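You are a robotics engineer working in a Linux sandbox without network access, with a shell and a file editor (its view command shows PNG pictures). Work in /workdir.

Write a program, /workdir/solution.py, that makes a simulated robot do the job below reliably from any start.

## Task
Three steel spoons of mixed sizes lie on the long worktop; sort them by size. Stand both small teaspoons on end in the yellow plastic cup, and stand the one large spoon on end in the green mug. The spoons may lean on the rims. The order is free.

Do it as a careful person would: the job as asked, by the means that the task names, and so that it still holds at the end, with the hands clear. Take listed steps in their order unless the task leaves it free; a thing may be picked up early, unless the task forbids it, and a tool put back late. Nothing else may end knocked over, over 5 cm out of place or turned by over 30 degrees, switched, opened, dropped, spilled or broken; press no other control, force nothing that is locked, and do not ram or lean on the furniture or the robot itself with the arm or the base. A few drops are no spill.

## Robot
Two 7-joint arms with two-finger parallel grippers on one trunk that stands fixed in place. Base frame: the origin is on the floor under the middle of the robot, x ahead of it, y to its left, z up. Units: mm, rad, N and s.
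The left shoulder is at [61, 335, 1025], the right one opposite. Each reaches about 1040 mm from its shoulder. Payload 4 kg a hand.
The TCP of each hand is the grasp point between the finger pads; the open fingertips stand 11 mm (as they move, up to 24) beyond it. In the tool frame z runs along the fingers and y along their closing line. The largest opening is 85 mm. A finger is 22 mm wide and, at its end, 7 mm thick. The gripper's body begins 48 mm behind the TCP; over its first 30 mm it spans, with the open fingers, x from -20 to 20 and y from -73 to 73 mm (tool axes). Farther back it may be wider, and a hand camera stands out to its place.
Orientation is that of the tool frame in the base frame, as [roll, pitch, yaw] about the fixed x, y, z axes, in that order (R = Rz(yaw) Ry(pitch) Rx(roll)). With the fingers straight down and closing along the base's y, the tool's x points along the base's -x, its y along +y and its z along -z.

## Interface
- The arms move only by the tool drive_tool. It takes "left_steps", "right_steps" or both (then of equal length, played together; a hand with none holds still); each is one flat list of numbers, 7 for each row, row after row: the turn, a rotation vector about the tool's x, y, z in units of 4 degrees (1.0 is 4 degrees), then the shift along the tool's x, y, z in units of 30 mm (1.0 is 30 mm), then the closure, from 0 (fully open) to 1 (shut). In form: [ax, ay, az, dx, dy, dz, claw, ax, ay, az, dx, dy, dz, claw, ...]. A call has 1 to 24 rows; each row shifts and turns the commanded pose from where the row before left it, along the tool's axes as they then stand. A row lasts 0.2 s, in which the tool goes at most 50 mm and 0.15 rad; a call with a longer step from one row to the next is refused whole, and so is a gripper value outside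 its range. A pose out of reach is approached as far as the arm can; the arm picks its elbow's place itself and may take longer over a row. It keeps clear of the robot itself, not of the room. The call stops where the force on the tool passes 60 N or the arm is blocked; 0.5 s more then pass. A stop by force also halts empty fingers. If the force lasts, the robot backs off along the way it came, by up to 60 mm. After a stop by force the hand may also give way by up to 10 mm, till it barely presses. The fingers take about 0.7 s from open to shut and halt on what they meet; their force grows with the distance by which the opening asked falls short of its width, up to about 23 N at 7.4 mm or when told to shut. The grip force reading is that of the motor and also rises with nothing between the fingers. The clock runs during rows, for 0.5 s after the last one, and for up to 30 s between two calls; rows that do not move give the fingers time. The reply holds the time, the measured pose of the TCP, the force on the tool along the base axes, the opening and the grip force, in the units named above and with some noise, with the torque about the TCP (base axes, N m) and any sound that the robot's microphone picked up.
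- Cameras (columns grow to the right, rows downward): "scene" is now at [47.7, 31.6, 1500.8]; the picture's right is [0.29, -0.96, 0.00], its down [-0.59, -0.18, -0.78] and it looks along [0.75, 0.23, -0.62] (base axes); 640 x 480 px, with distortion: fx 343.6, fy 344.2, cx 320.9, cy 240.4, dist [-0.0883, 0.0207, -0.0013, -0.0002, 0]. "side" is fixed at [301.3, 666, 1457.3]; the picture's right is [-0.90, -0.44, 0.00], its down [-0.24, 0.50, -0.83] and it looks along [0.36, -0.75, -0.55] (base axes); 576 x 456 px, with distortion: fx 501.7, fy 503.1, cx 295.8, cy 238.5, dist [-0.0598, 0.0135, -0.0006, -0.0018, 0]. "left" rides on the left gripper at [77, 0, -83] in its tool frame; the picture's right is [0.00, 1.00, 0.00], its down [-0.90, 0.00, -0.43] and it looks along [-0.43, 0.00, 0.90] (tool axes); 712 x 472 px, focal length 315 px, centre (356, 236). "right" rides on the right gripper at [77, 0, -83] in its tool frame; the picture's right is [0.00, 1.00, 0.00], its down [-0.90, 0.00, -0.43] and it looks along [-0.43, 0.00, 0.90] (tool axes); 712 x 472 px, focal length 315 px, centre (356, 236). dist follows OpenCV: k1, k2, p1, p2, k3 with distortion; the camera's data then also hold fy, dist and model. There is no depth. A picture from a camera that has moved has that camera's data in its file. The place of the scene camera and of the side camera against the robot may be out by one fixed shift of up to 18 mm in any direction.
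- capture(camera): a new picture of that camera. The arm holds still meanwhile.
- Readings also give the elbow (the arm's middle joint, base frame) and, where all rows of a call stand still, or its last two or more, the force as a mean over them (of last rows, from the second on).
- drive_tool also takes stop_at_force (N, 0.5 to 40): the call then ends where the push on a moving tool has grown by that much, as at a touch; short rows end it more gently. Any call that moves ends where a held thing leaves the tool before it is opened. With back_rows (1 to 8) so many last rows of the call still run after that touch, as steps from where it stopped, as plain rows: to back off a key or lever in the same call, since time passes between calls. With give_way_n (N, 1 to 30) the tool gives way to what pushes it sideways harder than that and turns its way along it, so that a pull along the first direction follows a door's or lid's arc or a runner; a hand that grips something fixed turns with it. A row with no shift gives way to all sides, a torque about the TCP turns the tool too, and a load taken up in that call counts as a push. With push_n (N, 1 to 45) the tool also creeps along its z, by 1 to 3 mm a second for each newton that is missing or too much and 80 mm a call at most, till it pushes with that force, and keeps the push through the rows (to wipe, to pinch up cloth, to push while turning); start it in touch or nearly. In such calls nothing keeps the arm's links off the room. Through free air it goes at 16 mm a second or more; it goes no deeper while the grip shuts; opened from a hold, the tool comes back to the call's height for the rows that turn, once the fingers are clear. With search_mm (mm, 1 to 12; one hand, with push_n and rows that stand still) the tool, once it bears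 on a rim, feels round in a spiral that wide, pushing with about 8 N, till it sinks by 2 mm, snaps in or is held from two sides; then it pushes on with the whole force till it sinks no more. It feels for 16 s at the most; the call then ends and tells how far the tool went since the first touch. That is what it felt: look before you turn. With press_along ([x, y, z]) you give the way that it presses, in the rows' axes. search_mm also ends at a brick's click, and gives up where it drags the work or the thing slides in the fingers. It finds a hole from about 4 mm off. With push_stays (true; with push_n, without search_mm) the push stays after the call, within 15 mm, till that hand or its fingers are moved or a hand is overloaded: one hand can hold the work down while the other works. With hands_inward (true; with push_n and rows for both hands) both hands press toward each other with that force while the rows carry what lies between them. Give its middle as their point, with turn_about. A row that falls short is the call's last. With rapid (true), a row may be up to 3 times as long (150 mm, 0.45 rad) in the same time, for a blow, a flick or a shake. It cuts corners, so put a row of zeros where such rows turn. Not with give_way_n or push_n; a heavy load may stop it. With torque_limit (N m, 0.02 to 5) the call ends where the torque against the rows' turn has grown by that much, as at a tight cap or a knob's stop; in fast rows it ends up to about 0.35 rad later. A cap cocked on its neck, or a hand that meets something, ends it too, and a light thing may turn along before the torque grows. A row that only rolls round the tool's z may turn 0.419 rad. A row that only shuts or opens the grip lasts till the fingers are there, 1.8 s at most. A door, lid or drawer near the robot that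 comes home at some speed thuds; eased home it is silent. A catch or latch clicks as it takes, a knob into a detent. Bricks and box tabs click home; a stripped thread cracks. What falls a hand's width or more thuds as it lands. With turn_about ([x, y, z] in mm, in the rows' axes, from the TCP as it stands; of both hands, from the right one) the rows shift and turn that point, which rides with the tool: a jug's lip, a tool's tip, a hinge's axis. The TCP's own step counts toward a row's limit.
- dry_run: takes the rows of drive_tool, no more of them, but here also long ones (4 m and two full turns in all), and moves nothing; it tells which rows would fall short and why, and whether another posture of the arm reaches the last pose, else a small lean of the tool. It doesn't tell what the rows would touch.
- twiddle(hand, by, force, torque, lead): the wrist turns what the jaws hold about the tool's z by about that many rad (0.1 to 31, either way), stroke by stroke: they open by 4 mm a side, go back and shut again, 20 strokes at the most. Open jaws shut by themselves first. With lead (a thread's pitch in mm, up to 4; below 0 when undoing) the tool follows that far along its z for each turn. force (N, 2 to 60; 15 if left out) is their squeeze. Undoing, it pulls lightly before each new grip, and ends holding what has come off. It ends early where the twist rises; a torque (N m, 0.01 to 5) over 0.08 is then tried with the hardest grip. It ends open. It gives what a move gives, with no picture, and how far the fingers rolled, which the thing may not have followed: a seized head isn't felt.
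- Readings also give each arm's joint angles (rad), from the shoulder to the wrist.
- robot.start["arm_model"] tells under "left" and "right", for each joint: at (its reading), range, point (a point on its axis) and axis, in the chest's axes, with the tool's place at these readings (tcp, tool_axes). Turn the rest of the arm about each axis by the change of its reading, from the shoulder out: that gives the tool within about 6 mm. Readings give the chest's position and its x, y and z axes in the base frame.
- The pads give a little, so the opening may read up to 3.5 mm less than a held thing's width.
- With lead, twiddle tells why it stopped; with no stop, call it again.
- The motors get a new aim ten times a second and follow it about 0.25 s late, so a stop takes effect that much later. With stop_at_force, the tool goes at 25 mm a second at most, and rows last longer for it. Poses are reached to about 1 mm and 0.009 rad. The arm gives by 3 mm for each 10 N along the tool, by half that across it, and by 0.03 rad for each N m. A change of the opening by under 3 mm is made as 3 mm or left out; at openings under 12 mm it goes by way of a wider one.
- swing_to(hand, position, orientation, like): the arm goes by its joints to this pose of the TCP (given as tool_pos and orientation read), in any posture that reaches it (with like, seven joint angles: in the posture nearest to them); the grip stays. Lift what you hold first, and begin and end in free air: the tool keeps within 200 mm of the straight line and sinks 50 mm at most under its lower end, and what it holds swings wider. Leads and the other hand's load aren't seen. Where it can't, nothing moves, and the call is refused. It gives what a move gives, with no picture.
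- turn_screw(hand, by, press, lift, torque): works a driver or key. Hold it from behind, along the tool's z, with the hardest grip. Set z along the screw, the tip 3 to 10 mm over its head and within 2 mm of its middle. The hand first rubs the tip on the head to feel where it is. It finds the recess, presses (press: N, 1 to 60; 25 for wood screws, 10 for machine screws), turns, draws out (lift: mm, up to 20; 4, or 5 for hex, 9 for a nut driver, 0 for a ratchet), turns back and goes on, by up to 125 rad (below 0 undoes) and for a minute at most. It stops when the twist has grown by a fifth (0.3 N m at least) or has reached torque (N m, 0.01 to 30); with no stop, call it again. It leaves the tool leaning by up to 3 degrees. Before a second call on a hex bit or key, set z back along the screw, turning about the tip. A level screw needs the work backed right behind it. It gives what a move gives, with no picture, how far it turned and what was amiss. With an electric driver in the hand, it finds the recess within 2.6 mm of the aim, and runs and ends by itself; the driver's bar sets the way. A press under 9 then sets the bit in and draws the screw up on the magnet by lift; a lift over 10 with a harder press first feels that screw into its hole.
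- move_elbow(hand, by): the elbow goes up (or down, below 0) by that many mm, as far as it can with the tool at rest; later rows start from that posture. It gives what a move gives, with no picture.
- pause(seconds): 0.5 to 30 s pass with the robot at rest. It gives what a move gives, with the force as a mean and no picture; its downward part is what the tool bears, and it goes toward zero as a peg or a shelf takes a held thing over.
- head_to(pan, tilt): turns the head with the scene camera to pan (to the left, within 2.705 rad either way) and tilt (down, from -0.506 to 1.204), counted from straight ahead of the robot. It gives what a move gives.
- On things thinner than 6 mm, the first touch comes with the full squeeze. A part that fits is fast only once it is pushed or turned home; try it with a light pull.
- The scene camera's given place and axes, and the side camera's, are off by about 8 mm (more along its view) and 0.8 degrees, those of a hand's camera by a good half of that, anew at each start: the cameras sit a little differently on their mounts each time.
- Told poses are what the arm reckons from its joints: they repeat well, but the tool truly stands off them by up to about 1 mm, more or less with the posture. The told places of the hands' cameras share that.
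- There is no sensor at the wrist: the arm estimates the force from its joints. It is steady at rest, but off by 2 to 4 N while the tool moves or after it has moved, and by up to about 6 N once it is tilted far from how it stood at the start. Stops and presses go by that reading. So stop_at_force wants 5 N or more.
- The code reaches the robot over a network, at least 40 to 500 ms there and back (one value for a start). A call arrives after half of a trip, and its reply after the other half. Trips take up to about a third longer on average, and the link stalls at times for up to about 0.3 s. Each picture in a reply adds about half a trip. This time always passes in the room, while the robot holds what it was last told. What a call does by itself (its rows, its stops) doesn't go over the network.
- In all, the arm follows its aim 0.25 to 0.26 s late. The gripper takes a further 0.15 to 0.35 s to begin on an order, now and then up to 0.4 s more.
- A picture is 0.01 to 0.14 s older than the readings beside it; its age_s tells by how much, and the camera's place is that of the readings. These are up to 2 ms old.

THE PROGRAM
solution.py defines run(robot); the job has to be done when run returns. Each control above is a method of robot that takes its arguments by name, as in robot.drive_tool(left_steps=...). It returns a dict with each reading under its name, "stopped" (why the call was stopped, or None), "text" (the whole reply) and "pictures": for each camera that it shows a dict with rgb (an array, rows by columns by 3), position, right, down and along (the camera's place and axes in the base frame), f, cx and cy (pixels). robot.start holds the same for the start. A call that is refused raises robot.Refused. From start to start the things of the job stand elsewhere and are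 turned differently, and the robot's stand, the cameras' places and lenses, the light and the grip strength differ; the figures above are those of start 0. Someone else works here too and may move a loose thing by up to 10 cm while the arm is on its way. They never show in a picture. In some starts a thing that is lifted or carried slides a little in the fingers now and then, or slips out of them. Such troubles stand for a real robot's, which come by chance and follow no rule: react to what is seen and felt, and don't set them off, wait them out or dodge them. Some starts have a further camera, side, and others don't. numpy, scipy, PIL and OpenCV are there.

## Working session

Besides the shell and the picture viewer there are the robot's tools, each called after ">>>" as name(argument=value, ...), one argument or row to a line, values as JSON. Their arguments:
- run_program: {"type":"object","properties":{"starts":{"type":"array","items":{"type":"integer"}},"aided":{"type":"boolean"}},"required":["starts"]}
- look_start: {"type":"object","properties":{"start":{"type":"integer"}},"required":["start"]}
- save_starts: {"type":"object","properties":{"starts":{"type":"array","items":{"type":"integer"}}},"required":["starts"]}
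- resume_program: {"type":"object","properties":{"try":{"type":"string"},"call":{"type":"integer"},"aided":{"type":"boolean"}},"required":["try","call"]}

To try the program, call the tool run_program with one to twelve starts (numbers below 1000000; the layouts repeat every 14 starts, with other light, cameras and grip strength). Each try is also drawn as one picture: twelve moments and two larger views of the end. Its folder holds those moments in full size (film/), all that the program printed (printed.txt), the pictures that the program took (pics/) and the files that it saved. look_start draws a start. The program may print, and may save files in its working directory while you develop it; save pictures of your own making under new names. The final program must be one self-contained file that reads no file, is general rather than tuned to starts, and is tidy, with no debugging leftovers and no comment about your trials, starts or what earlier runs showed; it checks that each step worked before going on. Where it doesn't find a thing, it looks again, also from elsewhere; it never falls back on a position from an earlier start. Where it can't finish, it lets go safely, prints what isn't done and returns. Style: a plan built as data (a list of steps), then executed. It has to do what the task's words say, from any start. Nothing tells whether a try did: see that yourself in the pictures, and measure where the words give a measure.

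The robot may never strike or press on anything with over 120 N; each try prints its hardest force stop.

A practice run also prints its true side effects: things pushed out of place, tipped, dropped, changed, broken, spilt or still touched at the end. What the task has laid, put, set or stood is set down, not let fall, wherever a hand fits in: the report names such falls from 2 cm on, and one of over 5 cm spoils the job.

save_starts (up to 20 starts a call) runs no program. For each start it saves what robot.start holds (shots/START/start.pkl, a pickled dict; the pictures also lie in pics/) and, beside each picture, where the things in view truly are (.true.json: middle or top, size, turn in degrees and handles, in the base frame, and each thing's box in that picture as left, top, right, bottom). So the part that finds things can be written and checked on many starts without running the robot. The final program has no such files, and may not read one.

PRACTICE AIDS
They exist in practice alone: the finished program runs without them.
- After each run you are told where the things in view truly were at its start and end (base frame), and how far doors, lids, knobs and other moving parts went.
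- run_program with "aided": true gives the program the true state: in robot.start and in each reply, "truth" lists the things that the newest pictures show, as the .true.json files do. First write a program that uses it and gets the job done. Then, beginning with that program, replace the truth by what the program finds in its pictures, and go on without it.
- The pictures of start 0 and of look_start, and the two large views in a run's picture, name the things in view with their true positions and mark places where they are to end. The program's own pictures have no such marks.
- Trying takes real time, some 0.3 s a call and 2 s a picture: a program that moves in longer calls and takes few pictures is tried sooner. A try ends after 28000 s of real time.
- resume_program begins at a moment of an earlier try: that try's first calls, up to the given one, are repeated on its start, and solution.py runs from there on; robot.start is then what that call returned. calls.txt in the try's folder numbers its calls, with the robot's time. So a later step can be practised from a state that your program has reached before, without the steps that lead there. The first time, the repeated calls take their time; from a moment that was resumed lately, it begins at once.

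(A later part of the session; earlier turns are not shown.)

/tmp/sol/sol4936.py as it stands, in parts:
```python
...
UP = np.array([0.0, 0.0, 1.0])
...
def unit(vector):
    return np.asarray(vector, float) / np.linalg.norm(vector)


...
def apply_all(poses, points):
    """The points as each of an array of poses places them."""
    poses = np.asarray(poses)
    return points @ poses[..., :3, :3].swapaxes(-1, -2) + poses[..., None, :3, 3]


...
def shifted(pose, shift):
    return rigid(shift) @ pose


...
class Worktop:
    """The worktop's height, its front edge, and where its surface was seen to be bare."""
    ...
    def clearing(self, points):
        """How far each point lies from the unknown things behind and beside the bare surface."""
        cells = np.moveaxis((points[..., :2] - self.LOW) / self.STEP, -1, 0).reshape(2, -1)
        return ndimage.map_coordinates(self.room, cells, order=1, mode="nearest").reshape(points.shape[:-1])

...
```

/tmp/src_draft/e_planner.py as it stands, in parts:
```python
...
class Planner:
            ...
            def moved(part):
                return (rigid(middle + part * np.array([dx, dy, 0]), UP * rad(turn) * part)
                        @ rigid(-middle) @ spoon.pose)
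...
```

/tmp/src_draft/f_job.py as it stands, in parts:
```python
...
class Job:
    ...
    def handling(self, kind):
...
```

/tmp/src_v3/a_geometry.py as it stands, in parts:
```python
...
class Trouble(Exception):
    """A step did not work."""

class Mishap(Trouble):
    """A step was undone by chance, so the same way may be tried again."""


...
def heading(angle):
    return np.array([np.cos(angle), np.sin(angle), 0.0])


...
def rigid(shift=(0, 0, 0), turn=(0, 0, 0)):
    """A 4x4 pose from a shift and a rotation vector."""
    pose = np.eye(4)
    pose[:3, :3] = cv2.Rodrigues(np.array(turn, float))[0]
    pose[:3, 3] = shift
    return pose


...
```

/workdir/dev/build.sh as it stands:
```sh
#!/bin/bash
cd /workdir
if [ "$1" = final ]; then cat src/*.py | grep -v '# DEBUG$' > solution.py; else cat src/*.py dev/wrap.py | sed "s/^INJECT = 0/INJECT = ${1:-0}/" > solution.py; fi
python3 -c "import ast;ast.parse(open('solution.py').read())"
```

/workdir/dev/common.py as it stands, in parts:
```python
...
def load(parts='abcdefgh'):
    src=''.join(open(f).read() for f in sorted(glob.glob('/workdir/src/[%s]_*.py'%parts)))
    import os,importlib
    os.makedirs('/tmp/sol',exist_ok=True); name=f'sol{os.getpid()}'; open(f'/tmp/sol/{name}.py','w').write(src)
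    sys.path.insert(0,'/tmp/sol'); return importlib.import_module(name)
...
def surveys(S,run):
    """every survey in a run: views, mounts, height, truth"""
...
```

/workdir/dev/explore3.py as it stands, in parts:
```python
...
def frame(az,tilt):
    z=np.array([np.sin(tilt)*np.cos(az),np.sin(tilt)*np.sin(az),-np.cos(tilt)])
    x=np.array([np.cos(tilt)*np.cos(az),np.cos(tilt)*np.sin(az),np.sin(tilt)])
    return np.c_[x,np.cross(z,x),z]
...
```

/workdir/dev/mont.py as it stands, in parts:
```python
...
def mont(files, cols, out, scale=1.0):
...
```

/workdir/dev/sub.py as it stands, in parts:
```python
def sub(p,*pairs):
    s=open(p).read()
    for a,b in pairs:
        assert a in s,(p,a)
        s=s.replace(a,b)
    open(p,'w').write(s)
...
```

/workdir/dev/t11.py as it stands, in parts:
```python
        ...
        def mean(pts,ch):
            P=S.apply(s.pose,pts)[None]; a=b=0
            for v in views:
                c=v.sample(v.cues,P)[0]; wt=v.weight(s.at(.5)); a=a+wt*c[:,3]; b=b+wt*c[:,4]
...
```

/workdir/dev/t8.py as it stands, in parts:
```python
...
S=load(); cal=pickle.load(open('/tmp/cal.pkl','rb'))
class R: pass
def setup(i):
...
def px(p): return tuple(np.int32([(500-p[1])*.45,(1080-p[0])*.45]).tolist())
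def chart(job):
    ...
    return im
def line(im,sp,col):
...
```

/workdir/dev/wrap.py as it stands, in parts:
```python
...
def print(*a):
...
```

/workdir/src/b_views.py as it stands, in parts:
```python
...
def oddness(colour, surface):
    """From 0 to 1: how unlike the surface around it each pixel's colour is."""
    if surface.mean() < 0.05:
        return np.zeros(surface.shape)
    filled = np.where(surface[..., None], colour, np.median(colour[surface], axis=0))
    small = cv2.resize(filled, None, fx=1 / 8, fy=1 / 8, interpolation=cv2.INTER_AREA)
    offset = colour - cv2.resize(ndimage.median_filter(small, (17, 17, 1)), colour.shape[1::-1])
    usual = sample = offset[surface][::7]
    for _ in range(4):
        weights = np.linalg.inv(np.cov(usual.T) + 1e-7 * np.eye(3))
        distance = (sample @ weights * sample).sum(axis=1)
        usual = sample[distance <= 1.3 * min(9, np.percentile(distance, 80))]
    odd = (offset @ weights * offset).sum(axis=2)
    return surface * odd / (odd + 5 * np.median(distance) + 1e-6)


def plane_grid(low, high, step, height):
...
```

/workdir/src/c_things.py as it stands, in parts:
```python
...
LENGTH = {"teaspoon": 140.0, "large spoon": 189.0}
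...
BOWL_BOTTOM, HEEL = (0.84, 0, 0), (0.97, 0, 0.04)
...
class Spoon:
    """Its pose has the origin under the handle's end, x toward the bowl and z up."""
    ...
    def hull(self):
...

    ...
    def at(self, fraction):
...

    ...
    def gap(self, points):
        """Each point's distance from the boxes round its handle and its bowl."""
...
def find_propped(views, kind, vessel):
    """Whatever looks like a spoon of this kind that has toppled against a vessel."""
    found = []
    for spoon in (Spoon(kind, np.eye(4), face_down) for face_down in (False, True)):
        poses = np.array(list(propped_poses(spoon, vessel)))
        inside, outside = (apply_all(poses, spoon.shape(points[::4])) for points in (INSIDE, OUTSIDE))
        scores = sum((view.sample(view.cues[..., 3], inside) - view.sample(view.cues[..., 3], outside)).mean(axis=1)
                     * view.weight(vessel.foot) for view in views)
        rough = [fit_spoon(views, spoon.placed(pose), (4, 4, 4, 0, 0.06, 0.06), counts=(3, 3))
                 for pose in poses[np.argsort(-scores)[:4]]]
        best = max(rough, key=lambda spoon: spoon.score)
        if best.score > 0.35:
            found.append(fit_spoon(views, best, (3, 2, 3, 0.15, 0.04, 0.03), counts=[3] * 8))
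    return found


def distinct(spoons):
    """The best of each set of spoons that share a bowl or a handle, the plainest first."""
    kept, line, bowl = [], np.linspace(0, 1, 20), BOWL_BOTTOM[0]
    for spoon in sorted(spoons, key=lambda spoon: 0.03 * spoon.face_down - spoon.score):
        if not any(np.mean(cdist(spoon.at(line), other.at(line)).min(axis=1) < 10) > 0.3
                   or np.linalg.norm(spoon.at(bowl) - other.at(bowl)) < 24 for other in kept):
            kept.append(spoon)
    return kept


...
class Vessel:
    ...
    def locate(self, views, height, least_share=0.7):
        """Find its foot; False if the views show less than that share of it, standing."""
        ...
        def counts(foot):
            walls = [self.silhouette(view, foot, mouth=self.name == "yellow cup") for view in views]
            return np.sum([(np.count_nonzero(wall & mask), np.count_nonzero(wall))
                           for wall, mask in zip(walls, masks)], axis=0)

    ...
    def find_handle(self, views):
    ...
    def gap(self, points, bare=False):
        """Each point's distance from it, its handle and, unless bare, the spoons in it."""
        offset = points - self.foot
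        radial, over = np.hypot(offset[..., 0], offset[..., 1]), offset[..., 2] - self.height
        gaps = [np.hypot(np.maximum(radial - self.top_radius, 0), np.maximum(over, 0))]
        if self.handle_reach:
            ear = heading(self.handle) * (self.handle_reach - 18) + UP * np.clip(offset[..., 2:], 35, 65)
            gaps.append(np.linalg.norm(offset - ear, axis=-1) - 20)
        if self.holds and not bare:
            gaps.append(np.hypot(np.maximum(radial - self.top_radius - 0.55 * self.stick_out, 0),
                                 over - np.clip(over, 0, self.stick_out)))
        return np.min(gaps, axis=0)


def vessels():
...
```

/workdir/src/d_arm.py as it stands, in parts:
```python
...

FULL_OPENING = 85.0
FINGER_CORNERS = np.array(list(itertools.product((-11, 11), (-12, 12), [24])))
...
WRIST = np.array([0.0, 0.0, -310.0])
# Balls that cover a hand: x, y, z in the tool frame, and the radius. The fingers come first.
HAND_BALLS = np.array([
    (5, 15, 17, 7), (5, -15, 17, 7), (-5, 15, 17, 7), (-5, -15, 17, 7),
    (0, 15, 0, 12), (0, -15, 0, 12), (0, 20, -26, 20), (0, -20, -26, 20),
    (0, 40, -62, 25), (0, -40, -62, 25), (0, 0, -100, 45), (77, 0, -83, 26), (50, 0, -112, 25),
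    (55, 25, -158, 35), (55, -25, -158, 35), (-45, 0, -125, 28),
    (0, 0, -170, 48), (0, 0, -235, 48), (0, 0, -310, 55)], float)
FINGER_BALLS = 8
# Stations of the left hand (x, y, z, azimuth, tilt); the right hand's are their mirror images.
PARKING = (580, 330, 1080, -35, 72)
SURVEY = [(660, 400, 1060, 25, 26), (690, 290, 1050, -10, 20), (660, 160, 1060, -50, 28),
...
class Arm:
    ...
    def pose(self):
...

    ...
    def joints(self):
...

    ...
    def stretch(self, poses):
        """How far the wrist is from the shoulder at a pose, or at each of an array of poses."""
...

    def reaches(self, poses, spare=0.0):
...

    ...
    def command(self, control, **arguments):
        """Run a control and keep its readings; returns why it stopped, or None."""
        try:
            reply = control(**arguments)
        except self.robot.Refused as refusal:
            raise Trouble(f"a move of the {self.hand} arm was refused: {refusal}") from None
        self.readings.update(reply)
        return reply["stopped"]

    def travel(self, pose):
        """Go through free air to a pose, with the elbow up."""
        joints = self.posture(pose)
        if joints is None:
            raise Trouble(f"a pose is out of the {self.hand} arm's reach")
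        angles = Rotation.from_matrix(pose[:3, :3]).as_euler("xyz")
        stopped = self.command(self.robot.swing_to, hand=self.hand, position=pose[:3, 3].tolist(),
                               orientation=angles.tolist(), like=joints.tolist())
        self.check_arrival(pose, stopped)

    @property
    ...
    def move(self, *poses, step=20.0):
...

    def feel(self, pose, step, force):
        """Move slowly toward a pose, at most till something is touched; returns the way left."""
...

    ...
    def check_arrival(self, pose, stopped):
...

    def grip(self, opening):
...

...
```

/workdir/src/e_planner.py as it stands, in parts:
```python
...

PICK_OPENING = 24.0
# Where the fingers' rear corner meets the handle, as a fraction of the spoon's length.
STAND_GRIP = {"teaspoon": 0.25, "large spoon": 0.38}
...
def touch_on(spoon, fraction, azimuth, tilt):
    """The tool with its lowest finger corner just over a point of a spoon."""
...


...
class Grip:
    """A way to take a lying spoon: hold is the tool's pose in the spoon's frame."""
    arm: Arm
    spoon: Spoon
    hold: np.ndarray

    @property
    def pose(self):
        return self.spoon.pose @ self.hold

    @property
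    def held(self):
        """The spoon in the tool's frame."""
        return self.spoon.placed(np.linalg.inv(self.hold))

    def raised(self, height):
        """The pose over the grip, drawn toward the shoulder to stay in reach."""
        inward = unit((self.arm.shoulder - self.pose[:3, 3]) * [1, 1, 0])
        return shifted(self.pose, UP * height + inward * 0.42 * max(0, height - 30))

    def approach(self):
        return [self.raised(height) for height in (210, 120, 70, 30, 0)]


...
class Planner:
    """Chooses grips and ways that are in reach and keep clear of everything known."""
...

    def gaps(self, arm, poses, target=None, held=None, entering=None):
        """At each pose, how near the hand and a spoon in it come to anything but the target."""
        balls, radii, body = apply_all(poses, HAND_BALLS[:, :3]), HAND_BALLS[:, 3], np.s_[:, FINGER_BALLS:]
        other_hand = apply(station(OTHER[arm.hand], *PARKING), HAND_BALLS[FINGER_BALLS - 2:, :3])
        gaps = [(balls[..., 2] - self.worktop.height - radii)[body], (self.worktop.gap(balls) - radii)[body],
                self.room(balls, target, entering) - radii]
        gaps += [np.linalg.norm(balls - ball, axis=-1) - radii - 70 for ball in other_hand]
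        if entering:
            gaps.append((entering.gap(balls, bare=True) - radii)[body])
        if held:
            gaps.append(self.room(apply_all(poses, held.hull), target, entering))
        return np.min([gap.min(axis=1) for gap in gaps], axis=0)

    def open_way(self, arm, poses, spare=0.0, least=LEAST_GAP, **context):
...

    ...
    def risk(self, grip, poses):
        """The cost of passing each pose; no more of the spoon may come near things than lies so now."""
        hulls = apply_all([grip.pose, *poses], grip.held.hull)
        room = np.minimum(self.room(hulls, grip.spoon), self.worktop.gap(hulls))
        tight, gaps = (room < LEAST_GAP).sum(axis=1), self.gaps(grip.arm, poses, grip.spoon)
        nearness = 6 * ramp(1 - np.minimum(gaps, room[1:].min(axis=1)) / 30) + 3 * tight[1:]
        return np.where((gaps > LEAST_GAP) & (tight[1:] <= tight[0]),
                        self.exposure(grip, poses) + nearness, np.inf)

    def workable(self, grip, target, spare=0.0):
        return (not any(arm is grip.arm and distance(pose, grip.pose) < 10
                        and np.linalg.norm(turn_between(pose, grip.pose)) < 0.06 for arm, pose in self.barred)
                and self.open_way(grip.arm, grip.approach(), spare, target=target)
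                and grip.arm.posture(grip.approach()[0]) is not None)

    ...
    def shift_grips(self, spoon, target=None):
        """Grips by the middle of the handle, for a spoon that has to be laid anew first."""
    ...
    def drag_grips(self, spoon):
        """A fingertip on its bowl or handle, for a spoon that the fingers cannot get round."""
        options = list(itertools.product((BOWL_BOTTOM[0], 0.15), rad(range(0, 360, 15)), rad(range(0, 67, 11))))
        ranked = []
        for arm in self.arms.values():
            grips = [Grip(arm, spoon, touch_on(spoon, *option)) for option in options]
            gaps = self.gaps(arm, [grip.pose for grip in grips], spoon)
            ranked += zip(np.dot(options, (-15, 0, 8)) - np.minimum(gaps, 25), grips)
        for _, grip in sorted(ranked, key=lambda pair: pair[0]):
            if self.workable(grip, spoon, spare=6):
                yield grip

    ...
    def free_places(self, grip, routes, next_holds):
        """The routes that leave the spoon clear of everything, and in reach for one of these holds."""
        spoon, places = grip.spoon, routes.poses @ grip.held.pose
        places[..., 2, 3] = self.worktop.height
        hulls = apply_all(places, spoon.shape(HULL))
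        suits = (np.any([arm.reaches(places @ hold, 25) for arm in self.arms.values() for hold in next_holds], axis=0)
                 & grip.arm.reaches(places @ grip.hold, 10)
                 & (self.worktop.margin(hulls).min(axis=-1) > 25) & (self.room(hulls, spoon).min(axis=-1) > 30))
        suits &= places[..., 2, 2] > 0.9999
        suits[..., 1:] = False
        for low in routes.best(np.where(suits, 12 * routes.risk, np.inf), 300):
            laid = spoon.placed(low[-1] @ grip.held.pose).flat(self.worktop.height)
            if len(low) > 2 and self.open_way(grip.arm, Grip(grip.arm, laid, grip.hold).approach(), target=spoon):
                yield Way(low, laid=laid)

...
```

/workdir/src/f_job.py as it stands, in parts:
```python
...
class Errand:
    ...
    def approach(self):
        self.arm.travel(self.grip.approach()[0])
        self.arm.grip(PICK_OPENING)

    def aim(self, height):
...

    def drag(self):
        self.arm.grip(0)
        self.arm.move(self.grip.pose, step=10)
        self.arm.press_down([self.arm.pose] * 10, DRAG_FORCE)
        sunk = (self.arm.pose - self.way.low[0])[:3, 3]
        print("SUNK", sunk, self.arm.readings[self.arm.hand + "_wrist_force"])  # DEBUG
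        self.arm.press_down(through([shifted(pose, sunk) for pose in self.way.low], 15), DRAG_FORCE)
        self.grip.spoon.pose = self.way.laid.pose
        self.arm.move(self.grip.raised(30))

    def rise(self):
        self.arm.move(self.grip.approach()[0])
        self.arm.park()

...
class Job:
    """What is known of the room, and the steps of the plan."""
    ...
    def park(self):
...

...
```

```bash
cd /workdir && python3 - <<'E'
import sys; sys.path.insert(0,'dev')
from sub import *
sub('src/d_arm.py',
("""        stopped = self.command(self.robot.swing_to, hand=self.hand, position=pose[:3, 3].tolist(),
                               orientation=angles.tolist(), like=joints.tolist())
        self.check_arrival(pose, stopped)
""","""        for _ in range(4):
            with contextlib.suppress(Refusal):
                stopped = self.command(self.robot.swing_to, hand=self.hand, position=pose[:3, 3].tolist(),
                                       orientation=angles.tolist(), like=joints.tolist())
                return self.check_arrival(pose, stopped)
            print("SWING REFUSED")  # DEBUG
        self.move(pose)
"""),
("""            raise Trouble(f"a move of the {self.hand} arm was refused: {refusal}") from None""",
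"""            raise Refusal(f"a move of the {self.hand} arm was refused: {refusal}") from None"""))
sub('src/a_geometry.py',
('''class Mishap(Trouble):''','''class Refusal(Trouble):
    """The robot refused a move, and nothing moved."""


class Mishap(Trouble):'''))
sub('src/f_job.py',("        self.arm.move(self.grip.raised(30))\n","        self.arm.feel(self.grip.raised(30), 10, 20)\n"))
sub('src/c_things.py',
("""counts=[3] * 8))
    return found
""","""counts=[3] * 8))
    return [spoon for spoon in found if spoon.pitch > rad(12) and vessel.gap(spoon.hull, bare=True).min() < 12
            and abs(spoon.hull[:, 2].min() - vessel.foot[2]) < 8]
"""),
("cdist(spoon.at(line), other.at(line)).min(axis=1)","cdist(spoon.at(line)[:, :2], other.at(line)[:, :2]).min(axis=1)"))
E
cat > dev/t29.py <<'E'
from t8 import *
def from_run(run):
    sv=surveys(S,run); views,mounts,z,_=sv[0]; views=views[:10]
    r=R(); r.start=pickle.load(open(f'shots/{int(run.split("start")[1])%14}/start.pkl','rb')); job=S.Job(r)
    job.worktop=S.Worktop(views,z); job.planner=S.Planner(job.arms,job.worktop,job.vessels,job.lying)
    for v in job.vessels.values():
        with contextlib.redirect_stdout(io.StringIO()): v.locate(views,z)
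        if v.handle_reach: v.find_handle(views)
    return job
def lie(job,kind,x,y,a,fd=False): return S.Spoon(kind,S.rigid([x,y,job.worktop.height],S.UP*np.radians(a))@S.rigid((-S.LENGTH[kind]/2,0,0)),fd)
CASES=[('013_start19',(908,-138,172,True)),('013_start26',(969,187,-140)),('013_start27',(894,69,159)),('013_start15',(916,140,-145,True)),('013_start17',(912,45,153))]
if __name__=='__main__':
  ims=[]
  for run,c in CASES:
    f=f'/tmp/{run}.pkl'
    job=from_run(run); P=job.planner; sp=lie(job,'teaspoon',*c); job.lying[:]=[sp]
    for v in job.vessels.values(): v.holds.append(0.)
    im=chart(job); line(im,sp,(0,0,0))
    m=job.vessels['large spoon']; cv2.circle(im,px(m.foot+S.heading(m.handle)*59),9,(0,160,0),1); ims.append(im)
    print(run,P.handling('teaspoon')[0],'drag grips',len(list(P.drag_grips(sp))),'shift grips',len(list(P.shift_grips(sp))))
    options=list(itertools.product((0.84,0.5,0.15),np.radians(range(0,360,15)),np.radians(range(0,73,6))))
    for arm in job.arms.values():
        rows=[]
        for o in options:
            g=S.Grip(arm,sp,S.touch_on(sp,*o)); ap=g.approach()
            if arm.reaches(ap,6).all(): rows.append((P.gaps(arm,ap,sp).min(),P.gaps(arm,ap[-1:],sp).min(),o[0],*np.degrees(o[1:]),arm.stretch(ap).max()))
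        rows.sort(reverse=True); print(arm.hand,len(rows),np.array(rows[:3]).round(1).tolist())
  mont(ims,3,'v/a.png',1.0)
E
time python3 dev/t29.py
```

```text
013_start19 None drag grips 0 shift grips 0
left 41 [[-7.0, 14.7, 0.8, 135.0, 66.0, 663.4], [-7.0, 11.2, 0.8, 150.0, 66.0, 633.9], [-7.0, 1.6, 0.8, 135.0, 60.0, 674.9]]
right 124 [[-12.0, 11.2, 0.8, 150.0, 66.0, 691.4], [-12.0, 5.6, 0.8, 165.0, 66.0, 621.8], [-12.0, 1.1, 0.8, 180.0, 72.0, 561.8]]
013_start26 None drag grips 0 shift grips 0
left 76 [[10.8, 10.8, 0.5, 105.0, 60.0, 682.2], [10.2, 10.2, 0.5, 105.0, 66.0, 671.3], [9.5, 12.3, 0.5, 105.0, 54.0, 697.4]]
right 6 [[-26.0, -26.0, 0.8, 150.0, 72.0, 717.3], [-38.1, -26.0, 0.8, 165.0, 72.0, 693.3], [-45.0, -26.0, 0.8, 165.0, 66.0, 702.6]]
013_start27 None drag grips 0 shift grips 0
left 122 [[-7.0, 0.7, 0.8, 135.0, 72.0, 672.4], [-7.0, -1.0, 0.8, 135.0, 66.0, 673.0], [-7.0, -2.7, 0.8, 135.0, 60.0, 676.8]]
right 71 [[-20.0, -11.3, 0.8, 195.0, 72.0, 668.6], [-20.0, -12.0, 0.8, 195.0, 66.0, 673.1], [-20.0, -17.1, 0.8, 195.0, 60.0, 681.7]]
013_start15 drag drag grips 5 shift grips 0
left 122 [[22.5, 22.5, 0.5, 90.0, 60.0, 693.2], [22.1, 22.1, 0.5, 90.0, 48.0, 716.7], [21.9, 21.9, 0.5, 90.0, 54.0, 702.8]]
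right 30 [[-25.0, -19.6, 0.8, 150.0, 72.0, 666.5], [-25.0, -20.6, 0.5, 150.0, 72.0, 713.4], [-25.0, -23.6, 0.8, 150.0, 66.0, 673.4]]
013_start17 None drag grips 0 shift grips 0
left 97 [[1.1, 1.1, 0.8, 150.0, 72.0, 649.4], [1.0, 9.2, 0.8, 150.0, 66.0, 652.4], [-0.8, 7.4, 0.8, 150.0, 60.0, 659.4]]
right 68 [[-7.3, 0.1, 0.8, 195.0, 72.0, 692.2], [-9.1, -1.1, 0.8, 195.0, 66.0, 695.8], [-11.1, -2.2, 0.8, 195.0, 60.0, 703.3]]
real	0m24.221s
user	0m22.638s
sys	0m1.956s
```

View /workdir/v/a.png

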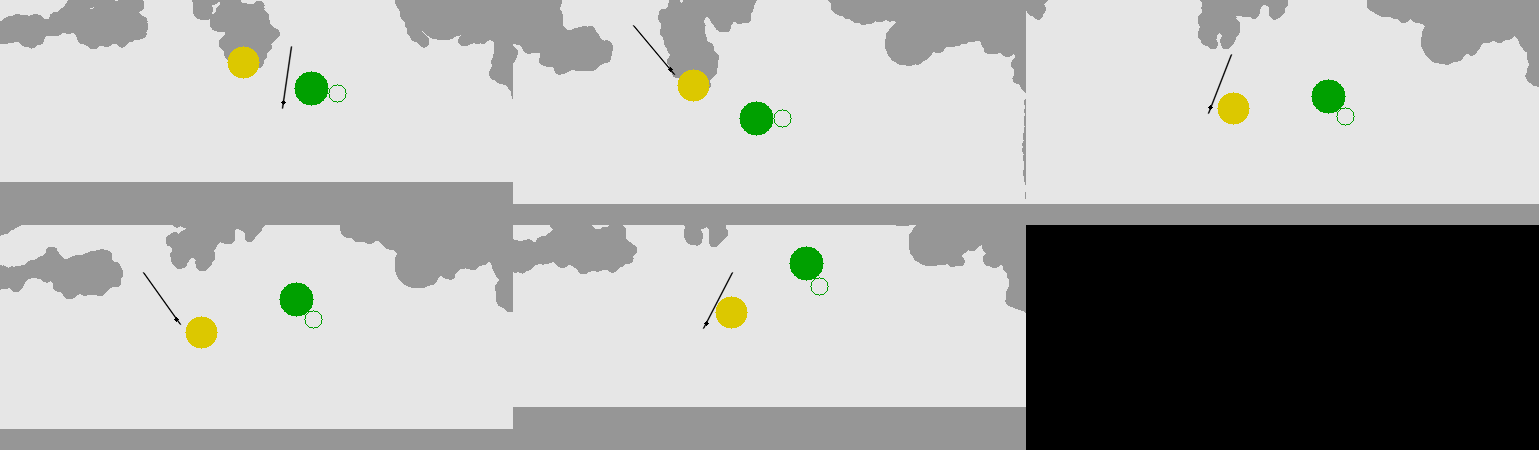

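```bash
cd /workdir && python3 - <<'E'
import sys; sys.path.insert(0,'dev')
from sub import *
sub('src/c_things.py',
("gaps = [np.hypot(np.maximum(radial - self.top_radius, 0), np.maximum(over, 0))]",
 "wall = np.interp(over, (-self.height, 0), (self.foot_radius, self.top_radius))\n        gaps = [np.hypot(np.maximum(radial - wall, 0), np.maximum(over, 0))]"))
sub('src/d_arm.py',
("FULL_OPENING = 85.0","FULL_OPENING, PICK_OPENING = 85.0, 24.0"),
("# Balls that cover a hand: x, y, z in the tool frame, and the radius. The fingers come first.","# Balls that cover a hand at the pick opening: x, y, z in the tool frame, and the radius. Fingers first."),
("FINGER_BALLS = 8\n","FINGER_BALLS = 8\nSHUT_HAND = HAND_BALLS[:, :3] * np.where(np.arange(len(HAND_BALLS))[:, None] < 6, (1, 0.2, 1), 1)\n"))
sub('src/e_planner.py',
("PICK_OPENING = 24.0\n",""),
('''    hold: np.ndarray

''','''    hold: np.ndarray
    shut: bool = False

'''),
('''"""A way to take a lying spoon: hold is the tool's pose in the spoon's frame."""''','''"""A way to take a lying spoon, or to touch it with shut fingers; hold is the tool's pose in its frame."""'''),
('''        """The pose over the grip, drawn toward the shoulder to stay in reach."""
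        inward = unit((self.arm.shoulder - self.pose[:3, 3]) * [1, 1, 0])
        return shifted(self.pose, UP * height + inward * 0.42 * max(0, height - 30))
''','''        """The pose over the grip, drawn toward the shoulder to stay in reach; shut fingers come in aslant."""
        inward = unit((self.arm.shoulder - self.pose[:3, 3]) * [1, 1, 0])
        back = self.pose[:3, 2] * [-1, -1, 0] * min(height, 90) * self.shut
        return shifted(self.pose, UP * height + back + inward * 0.42 * max(0, height - 30))
'''),
("def gaps(self, arm, poses, target=None, held=None, entering=None):","def gaps(self, arm, poses, target=None, held=None, entering=None, shut=False):"),
("        balls, radii, body = apply_all(poses, HAND_BALLS[:, :3]), HAND_BALLS[:, 3], np.s_[:, FINGER_BALLS:]\n",
 "        balls = apply_all(poses, SHUT_HAND if shut else HAND_BALLS[:, :3])\n        radii, body = HAND_BALLS[:, 3], np.s_[:, FINGER_BALLS:]\n"),
("self.gaps(grip.arm, poses, grip.spoon)","self.gaps(grip.arm, poses, grip.spoon, shut=grip.shut)"),
("self.open_way(grip.arm, grip.approach(), spare, target=target)","self.open_way(grip.arm, grip.approach(), spare, target=target, shut=grip.shut)"),
("(BOWL_BOTTOM[0], 0.15), rad(range(0, 360, 15)), rad(range(0, 67, 11))","(BOWL_BOTTOM[0], 0.5, 0.15), rad(range(0, 360, 10)), rad(range(6, 71, 8))"),
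("Grip(arm, spoon, touch_on(spoon, *option)) for","Grip(arm, spoon, touch_on(spoon, *option), shut=True) for"),
("gaps = self.gaps(arm, [grip.pose for grip in grips], spoon)","gaps = self.gaps(arm, [grip.pose for grip in grips], spoon, shut=True)"),
("if len(low) > 2 and self.open_way(grip.arm, Grip(grip.arm, laid, grip.hold).approach(), target=spoon):","if len(low) > 2 and self.workable(replace(grip, spoon=laid), spoon):"),
)
sub('src/f_job.py',
("""        self.arm.travel(self.grip.approach()[0])
        self.arm.grip(PICK_OPENING)
""","""        self.arm.travel(self.grip.approach()[0])
        self.arm.grip(0 if self.grip.shut else PICK_OPENING)
"""),
("""    def drag(self):
        self.arm.grip(0)
""","""    def drag(self):
"""),
("self.arm.move(self.grip.approach()[0])\n        self.arm.park()","self.arm.move(*self.grip.approach()[2::-1])\n        self.arm.park()"))
sub('dev/t29.py',("g=S.Grip(arm,sp,S.touch_on(sp,*o))","g=S.Grip(arm,sp,S.touch_on(sp,*o),True)"),("P.gaps(arm,ap,sp)","P.gaps(arm,ap,sp,shut=True)"),("P.gaps(arm,ap[-1:],sp)","P.gaps(arm,ap[-1:],sp,shut=True)"))
E
time python3 dev/t29.py
```

```text
013_start19 drag drag grips 10 shift grips 0
left 41 [[14.7, 14.7, 0.8, 135.0, 66.0, 663.4], [11.2, 11.2, 0.8, 150.0, 66.0, 633.9], [5.6, 5.6, 0.8, 165.0, 66.0, 633.4]]
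right 125 [[11.2, 11.2, 0.8, 150.0, 66.0, 691.4], [5.6, 5.6, 0.8, 165.0, 66.0, 621.8], [1.1, 1.1, 0.8, 180.0, 72.0, 561.8]]
013_start26 drag drag grips 9 shift grips 0
left 76 [[16.9, 16.9, 0.8, 90.0, 66.0, 689.4], [12.7, 12.7, 0.8, 90.0, 60.0, 696.8], [12.0, 12.3, 0.5, 105.0, 54.0, 697.3]]
right 6 [[-26.0, -26.0, 0.8, 165.0, 72.0, 693.3], [-26.0, -26.0, 0.8, 165.0, 66.0, 702.6], [-26.0, -26.0, 0.8, 150.0, 72.0, 717.3]]
013_start27 drag drag grips 10 shift grips 0
left 125 [[10.5, 10.5, 0.8, 135.0, 66.0, 673.0], [10.0, 10.0, 0.8, 150.0, 66.0, 606.3], [9.3, 9.3, 0.8, 165.0, 66.0, 557.2]]
right 72 [[-2.3, -2.3, 0.8, 195.0, 72.0, 668.6], [-9.2, -9.2, 0.8, 195.0, 66.0, 673.1], [-13.8, -13.8, 0.8, 210.0, 72.0, 617.5]]
013_start15 drag drag grips 37 shift grips 0
left 123 [[28.6, 28.6, 0.5, 105.0, 60.0, 637.8], [22.5, 22.5, 0.5, 90.0, 60.0, 693.2], [22.1, 22.1, 0.5, 90.0, 48.0, 715.6]]
right 30 [[-16.2, -16.2, 0.5, 150.0, 72.0, 713.4], [-18.0, -18.0, 0.8, 150.0, 72.0, 666.5], [-23.6, -23.6, 0.8, 150.0, 66.0, 673.4]]
013_start17 drag drag grips 22 shift grips 0
left 99 [[16.8, 16.8, 0.8, 150.0, 66.0, 652.4], [16.1, 16.1, 0.8, 165.0, 66.0, 596.8], [15.5, 15.5, 0.8, 180.0, 66.0, 564.5]]
right 70 [[15.0, 15.0, 0.8, 195.0, 66.0, 695.8], [7.7, 7.7, 0.8, 210.0, 66.0, 641.4], [5.2, 5.2, 0.8, 195.0, 60.0, 703.3]]
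real	0m26.177s
user	0m24.628s
sys	0m2.068s
```

```bash
cd /workdir && sed -i 's/rad(range(6, 71, 8))/rad(range(6, 67, 10))/' src/e_planner.py && cat > dev/t30.py <<'E'
from t8 import *
import collections
rng=np.random.default_rng(1); res=collections.Counter(); ims=[]
for i in range(12):
    job=setup(i); z=job.worktop.height; im=chart(job); P=job.planner
    for kind in ('teaspoon','teaspoon','teaspoon','teaspoon','large spoon','large spoon','large spoon'):
        v=job.vessels[kind]; L=S.LENGTH[kind]
        while True:
            az=np.radians(rng.uniform(-35,35)); side=np.radians(rng.uniform(110,250))
            tip=v.foot+S.heading(side)*rng.uniform(50,130); yaw=az+np.pi+np.radians(rng.normal(0,20))
            c=tip-S.heading(yaw)*rng.uniform(60,160)
            sp=S.Spoon(kind,S.rigid(c,S.UP*yaw)@S.rigid((-L/2,0,0)),rng.random()<.15)
            dense=np.r_[sp.hull,sp.at(np.linspace(0,1,20))]
            if min(u.gap(dense,bare=True).min() for u in job.vessels.values())>1 and (job.worktop.clearing(dense)>0).mean()>.6: break
        for u in job.vessels.values(): u.holds[:]=[0.] if (u.name=='yellow cup' and rng.random()<.6) else []
        job.lying[:]=[sp]; t=time.time(); s0=S.replace(sp); seq=[]
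        for _ in range(4):
            m,g,ways=P.handling(kind); seq.append(m)
            if m in (None,'stand'): break
            g.spoon.pose=next(ways(g)).laid.pose
        res[tuple(seq)]+=1; line(im,s0,(0,0,255) if seq[-1]!='stand' else (255,0,0) if seq[0]=='drag' else (0,0,0))
        if seq[-1]!='stand' or time.time()-t>8: print(i,kind,c.round(),np.degrees(yaw).round(),seq,round(time.time()-t))
    ims.append(im)
print(res); mont(ims,3,'v/a.png',1.0)
E
time python3 dev/t30.py
```

```text
0 large spoon [1026. -141.  790.] 188.0 [None] 0
0 large spoon [984.  80. 790.] 216.0 [None] 0
0 large spoon [1032.    5.  790.] 177.0 [None] 0
1 large spoon [990. -88. 790.] 175.0 [None] 0
2 teaspoon [1024.  -65.  790.] 171.0 [None] 0
2 teaspoon [1013.  -57.  790.] 190.0 [None] 0
3 large spoon [1004.  -93.  790.] 150.0 [None] 0
3 large spoon [1067.  -52.  790.] 203.0 [None] 0
4 large spoon [ 937. -169.  790.] 168.0 [None] 0
5 teaspoon [ 990. -111.  790.] 166.0 [None] 0
5 teaspoon [1011.  -93.  790.] 187.0 [None] 0
5 large spoon [ 941. -243.  790.] 192.0 [None] 0
8 large spoon [1022. -189.  791.] 181.0 [None] 0
9 teaspoon [932.  31. 790.] 182.0 [None] 0
11 large spoon [ 971. -158.  790.] 194.0 [None] 0
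Counter({('drag', 'shift', 'stand'): 37, ('shift', 'stand'): 31, (None,): 15, ('stand',): 1})
real	2m24.419s
user	2m15.909s
sys	0m5.199s
```

View /workdir/v/a.png

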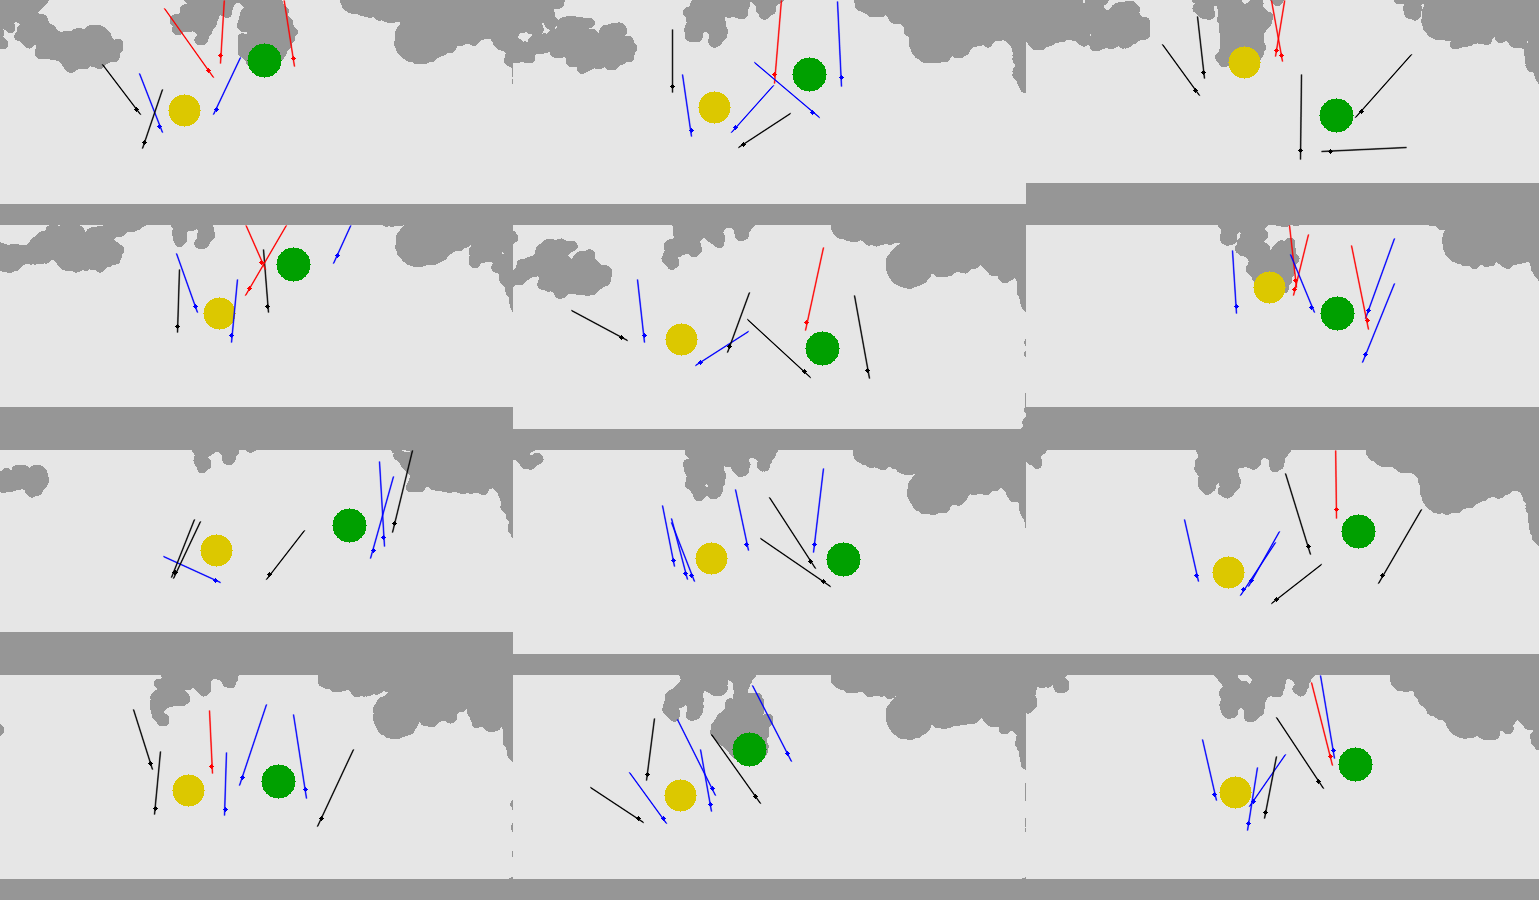

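```bash
cd /workdir && dev/build.sh 3 && grep -n "^INJECT" solution.py
```

```text
1483:INJECT = 3
```

>>> run_program(
  starts=[15,17,19,22,26,27],
  aided=true,
)

```text
start 15: the program ran to its end; ended at 1961 s after 622 calls; force stops 0; side effects: none; picture: runs/014_start15/film.png
truly, at the start (base frame, mm): teaspoon middle [703.0, 197.0, 797.0], turned 149.0 degrees; plastic cup middle [842.0, 53.0, 840.0], turned -168.0 degrees; spoon middle [752.0, -24.0, 799.0], turned -98.0 degrees; mug middle [902.0, -170.0, 837.0], turned -142.0 degrees; teaspoon middle [691.0, -363.0, 797.0], turned 42.0 degrees
truly, at the end (base frame, mm): teaspoon middle [855.0, 48.0, 860.0], turned 162.0 degrees; plastic cup middle [840.0, 54.0, 840.0], turned -167.0 degrees; spoon middle [941.0, -150.0, 873.0], turned -157.0 degrees; mug middle [902.0, -170.0, 837.0], turned -142.0 degrees; teaspoon middle [859.0, 43.0, 861.0], turned 174.0 degrees
truly, parts that move: corner cupboard door turns from 0 (shut) to 80 (open) degrees: 0 at the start, 0 to 0 on the way, 0 at the end; kitchen scale tare button slides from 0 (shut) to 2 (open) mm: -0 at the start, -0 to -0 on the way, -0 at the end; top drawer slides from 0 (shut) to 400 (open) mm: 0 at the start, 0 to 0 on the way, 0 at the end; kettle lid turns from 0 (shut) to 82 (open) degrees: -0 at the start, -0 to -0 on the way, -0 at the end; kettle switch turns from 0 (shut) to 14 (open) degrees: 0 at the start, 0 to 0 on the way, 0 at the end; middle drawer slides from 0 (shut) to 400 (open) mm: 0 at the start, 0 to 0 on the way, 0 at the end; filter cupboard door turns from 0 (shut) to 88 (open) degrees: 0 at the start, 0 to 0 on the way, 0 at the end
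 10 retries

start 17: the program ran to its end; ended at 1150 s after 375 calls; force stops 0; side effects: none; picture: runs/014_start17/film.png
truly, at the start (base frame, mm): teaspoon middle [737.0, 180.0, 797.0], turned -16.0 degrees; plastic cup middle [885.0, 14.0, 840.0], turned -6.0 degrees; spoon middle [767.0, -127.0, 799.0], turned 52.0 degrees; mug middle [978.0, -160.0, 837.0], turned -156.0 degrees; teaspoon middle [711.0, -323.0, 797.0], turned -49.0 degrees
truly, at the end (base frame, mm): teaspoon middle [899.0, 5.0, 859.0], turned 158.0 degrees; plastic cup middle [885.0, 14.0, 840.0], turned -6.0 degrees; spoon middle [1030.0, -146.0, 882.0], turned -168.0 degrees; mug middle [978.0, -160.0, 837.0], turned -156.0 degrees; teaspoon middle [905.0, 19.0, 860.0], turned -162.0 degrees
truly, parts that move: filter cupboard door turns from 0 (shut) to 88 (open) degrees: 0 at the start, 0 to 0 on the way, 0 at the end; top drawer slides from 0 (shut) to 400 (open) mm: 0 at the start, 0 to 0 on the way, 0 at the end; kitchen scale tare button slides from 0 (shut) to 2 (open) mm: -0 at the start, -0 to -0 on the way, -0 at the end; kettle lid turns from 0 (shut) to 82 (open) degrees: -0 at the start, -0 to -0 on the way, -0 at the end; kettle switch turns from 0 (shut) to 14 (open) degrees: 0 at the start, 0 to 0 on the way, 0 at the end; corner cupboard door turns from 0 (shut) to 80 (open) degrees: 0 at the start, 0 to 0 on the way, 0 at the end; middle drawer slides from 0 (shut) to 400 (open) mm: 0 at the start, 0 to 0 on the way, 0 at the end
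 3 retries

start 19: the program ran to its end; ended at 1157 s after 365 calls; force stops 0; side effects: none; picture: runs/014_start19/film.png
truly, at the start (base frame, mm): teaspoon middle [773.0, 146.0, 797.0], turned 126.0 degrees; plastic cup middle [941.0, -42.0, 840.0], turned -172.0 degrees; spoon middle [755.0, -92.0, 799.0], turned 77.0 degrees; mug middle [881.0, -210.0, 837.0], turned -96.0 degrees; teaspoon middle [756.0, -420.0, 797.0], turned -95.0 degrees
truly, at the end (base frame, mm): teaspoon middle [955.0, -46.0, 858.0], turned 172.0 degrees; plastic cup middle [941.0, -42.0, 840.0], turned -172.0 degrees; spoon middle [910.0, -191.0, 873.0], turned -169.0 degrees; mug middle [881.0, -210.0, 837.0], turned -96.0 degrees; teaspoon middle [957.0, -50.0, 859.0], turned 165.0 degrees
truly, parts that move: corner cupboard door turns from 0 (shut) to 80 (open) degrees: 0 at the start, 0 to 0 on the way, 0 at the end; filter cupboard door turns from 0 (shut) to 88 (open) degrees: 0 at the start, 0 to 0 on the way, 0 at the end; top drawer slides from 0 (shut) to 400 (open) mm: 0 at the start, 0 to 0 on the way, 0 at the end; kitchen scale tare button slides from 0 (shut) to 2 (open) mm: -0 at the start, -0 to -0 on the way, -0 at the end; middle drawer slides from 0 (shut) to 400 (open) mm: 0 at the start, 0 to 0 on the way, 0 at the end
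 4 retries

start 22: the program ran to its end; ended at 850 s after 288 calls; force stops 0; side effects: none; picture: runs/014_start22/film.png
truly, at the start (base frame, mm): teaspoon middle [696.0, 367.0, 797.0], turned -99.0 degrees; plastic cup middle [807.0, 49.0, 840.0], turned -4.0 degrees; spoon middle [730.0, -101.0, 799.0], turned -81.0 degrees; mug middle [880.0, -240.0, 837.0], turned 179.0 degrees; teaspoon middle [716.0, -311.0, 797.0], turned 157.0 degrees
truly, at the end (base frame, mm): teaspoon middle [830.0, 41.0, 862.0], turned 178.0 degrees; plastic cup middle [807.0, 49.0, 840.0], turned -5.0 degrees; spoon middle [925.0, -239.0, 873.0], turned -176.0 degrees; mug middle [880.0, -240.0, 837.0], turned 179.0 degrees; teaspoon middle [823.0, 53.0, 859.0], turned -168.0 degrees
truly, parts that move: top drawer slides from 0 (shut) to 400 (open) mm: 0 at the start, 0 to 0 on the way, 0 at the end; middle drawer slides from 0 (shut) to 400 (open) mm: 0 at the start, 0 to 0 on the way, 0 at the end; kitchen scale tare button slides from 0 (shut) to 2 (open) mm: -0 at the start, -0 to -0 on the way, -0 at the end; kettle lid turns from 0 (shut) to 82 (open) degrees: -0 at the start, -0 to -0 on the way, -0 at the end; kettle switch turns from 0 (shut) to 14 (open) degrees: 0 at the start, 0 to 0 on the way, 0 at the end; filter cupboard door turns from 0 (shut) to 88 (open) degrees: 0 at the start, 0 to 0 on the way, 0 at the end
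 2 retries

start 26: the program ran to its end; ended at 1086 s after 354 calls; force stops 0; side effects: none; picture: runs/014_start26/film.png
truly, at the start (base frame, mm): teaspoon middle [707.0, 356.0, 797.0], turned 153.0 degrees; plastic cup middle [892.0, 99.0, 840.0], turned 158.0 degrees; spoon middle [695.0, 78.0, 799.0], turned -29.0 degrees; mug middle [817.0, -58.0, 837.0], turned -93.0 degrees; teaspoon middle [718.0, -240.0, 797.0], turned 166.0 degrees
truly, at the end (base frame, mm): teaspoon middle [903.0, 93.0, 858.0], turned 162.0 degrees; plastic cup middle [892.0, 99.0, 840.0], turned 157.0 degrees; spoon middle [851.0, -57.0, 882.0], turned 156.0 degrees; mug middle [817.0, -58.0, 837.0], turned -93.0 degrees; teaspoon middle [909.0, 92.0, 859.0], turned 162.0 degrees
truly, parts that move: filter cupboard door turns from 0 (shut) to 88 (open) degrees: 0 at the start, 0 to 0 on the way, 0 at the end; top drawer slides from 0 (shut) to 400 (open) mm: 0 at the start, 0 to 0 on the way, 0 at the end; kitchen scale tare button slides from 0 (shut) to 2 (open) mm: -0 at the start, -0 to -0 on the way, -0 at the end; middle drawer slides from 0 (shut) to 400 (open) mm: 0 at the start, 0 to 0 on the way, 0 at the end; dial turns from 0 (shut) to 355 (open) degrees: 0 at the start, 0 to 0 on the way, 0 at the end
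 3 retries

start 27: the program ran to its end; ended at 1122 s after 382 calls; force stops 0; side effects: none; picture: runs/014_start27/film.png
truly, at the start (base frame, mm): teaspoon middle [750.0, 375.0, 797.0], turned -131.0 degrees; plastic cup middle [839.0, 39.0, 840.0], turned -70.0 degrees; spoon middle [742.0, 43.0, 799.0], turned 97.0 degrees; mug middle [853.0, -182.0, 837.0], turned -142.0 degrees; teaspoon middle [697.0, -410.0, 797.0], turned -38.0 degrees
truly, at the end (base frame, mm): teaspoon middle [857.0, 33.0, 860.0], turned 157.0 degrees; plastic cup middle [839.0, 39.0, 840.0], turned -70.0 degrees; spoon middle [894.0, -167.0, 873.0], turned -169.0 degrees; mug middle [853.0, -182.0, 837.0], turned -141.0 degrees; teaspoon middle [852.0, 47.0, 858.0], turned -156.0 degrees
truly, parts that move: corner cupboard door turns from 0 (shut) to 80 (open) degrees: 0 at the start, 0 to 0 on the way, 0 at the end; kitchen scale tare button slides from 0 (shut) to 2 (open) mm: -0 at the start, -0 to -0 on the way, -0 at the end; filter cupboard door turns from 0 (shut) to 88 (open) degrees: 0 at the start, 0 to 0 on the way, 0 at the end; top drawer slides from 0 (shut) to 400 (open) mm: 0 at the start, 0 to 0 on the way, 0 at the end; middle drawer slides from 0 (shut) to 400 (open) mm: 0 at the start, 0 to 0 on the way, 0 at the end; kettle lid turns from 0 (shut) to 82 (open) degrees: -0 at the start, -0 to -0 on the way, -0 at the end; kettle switch turns from 0 (shut) to 14 (open) degrees: 0 at the start, 0 to 0 on the way, 0 at the end
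 3 retries
```

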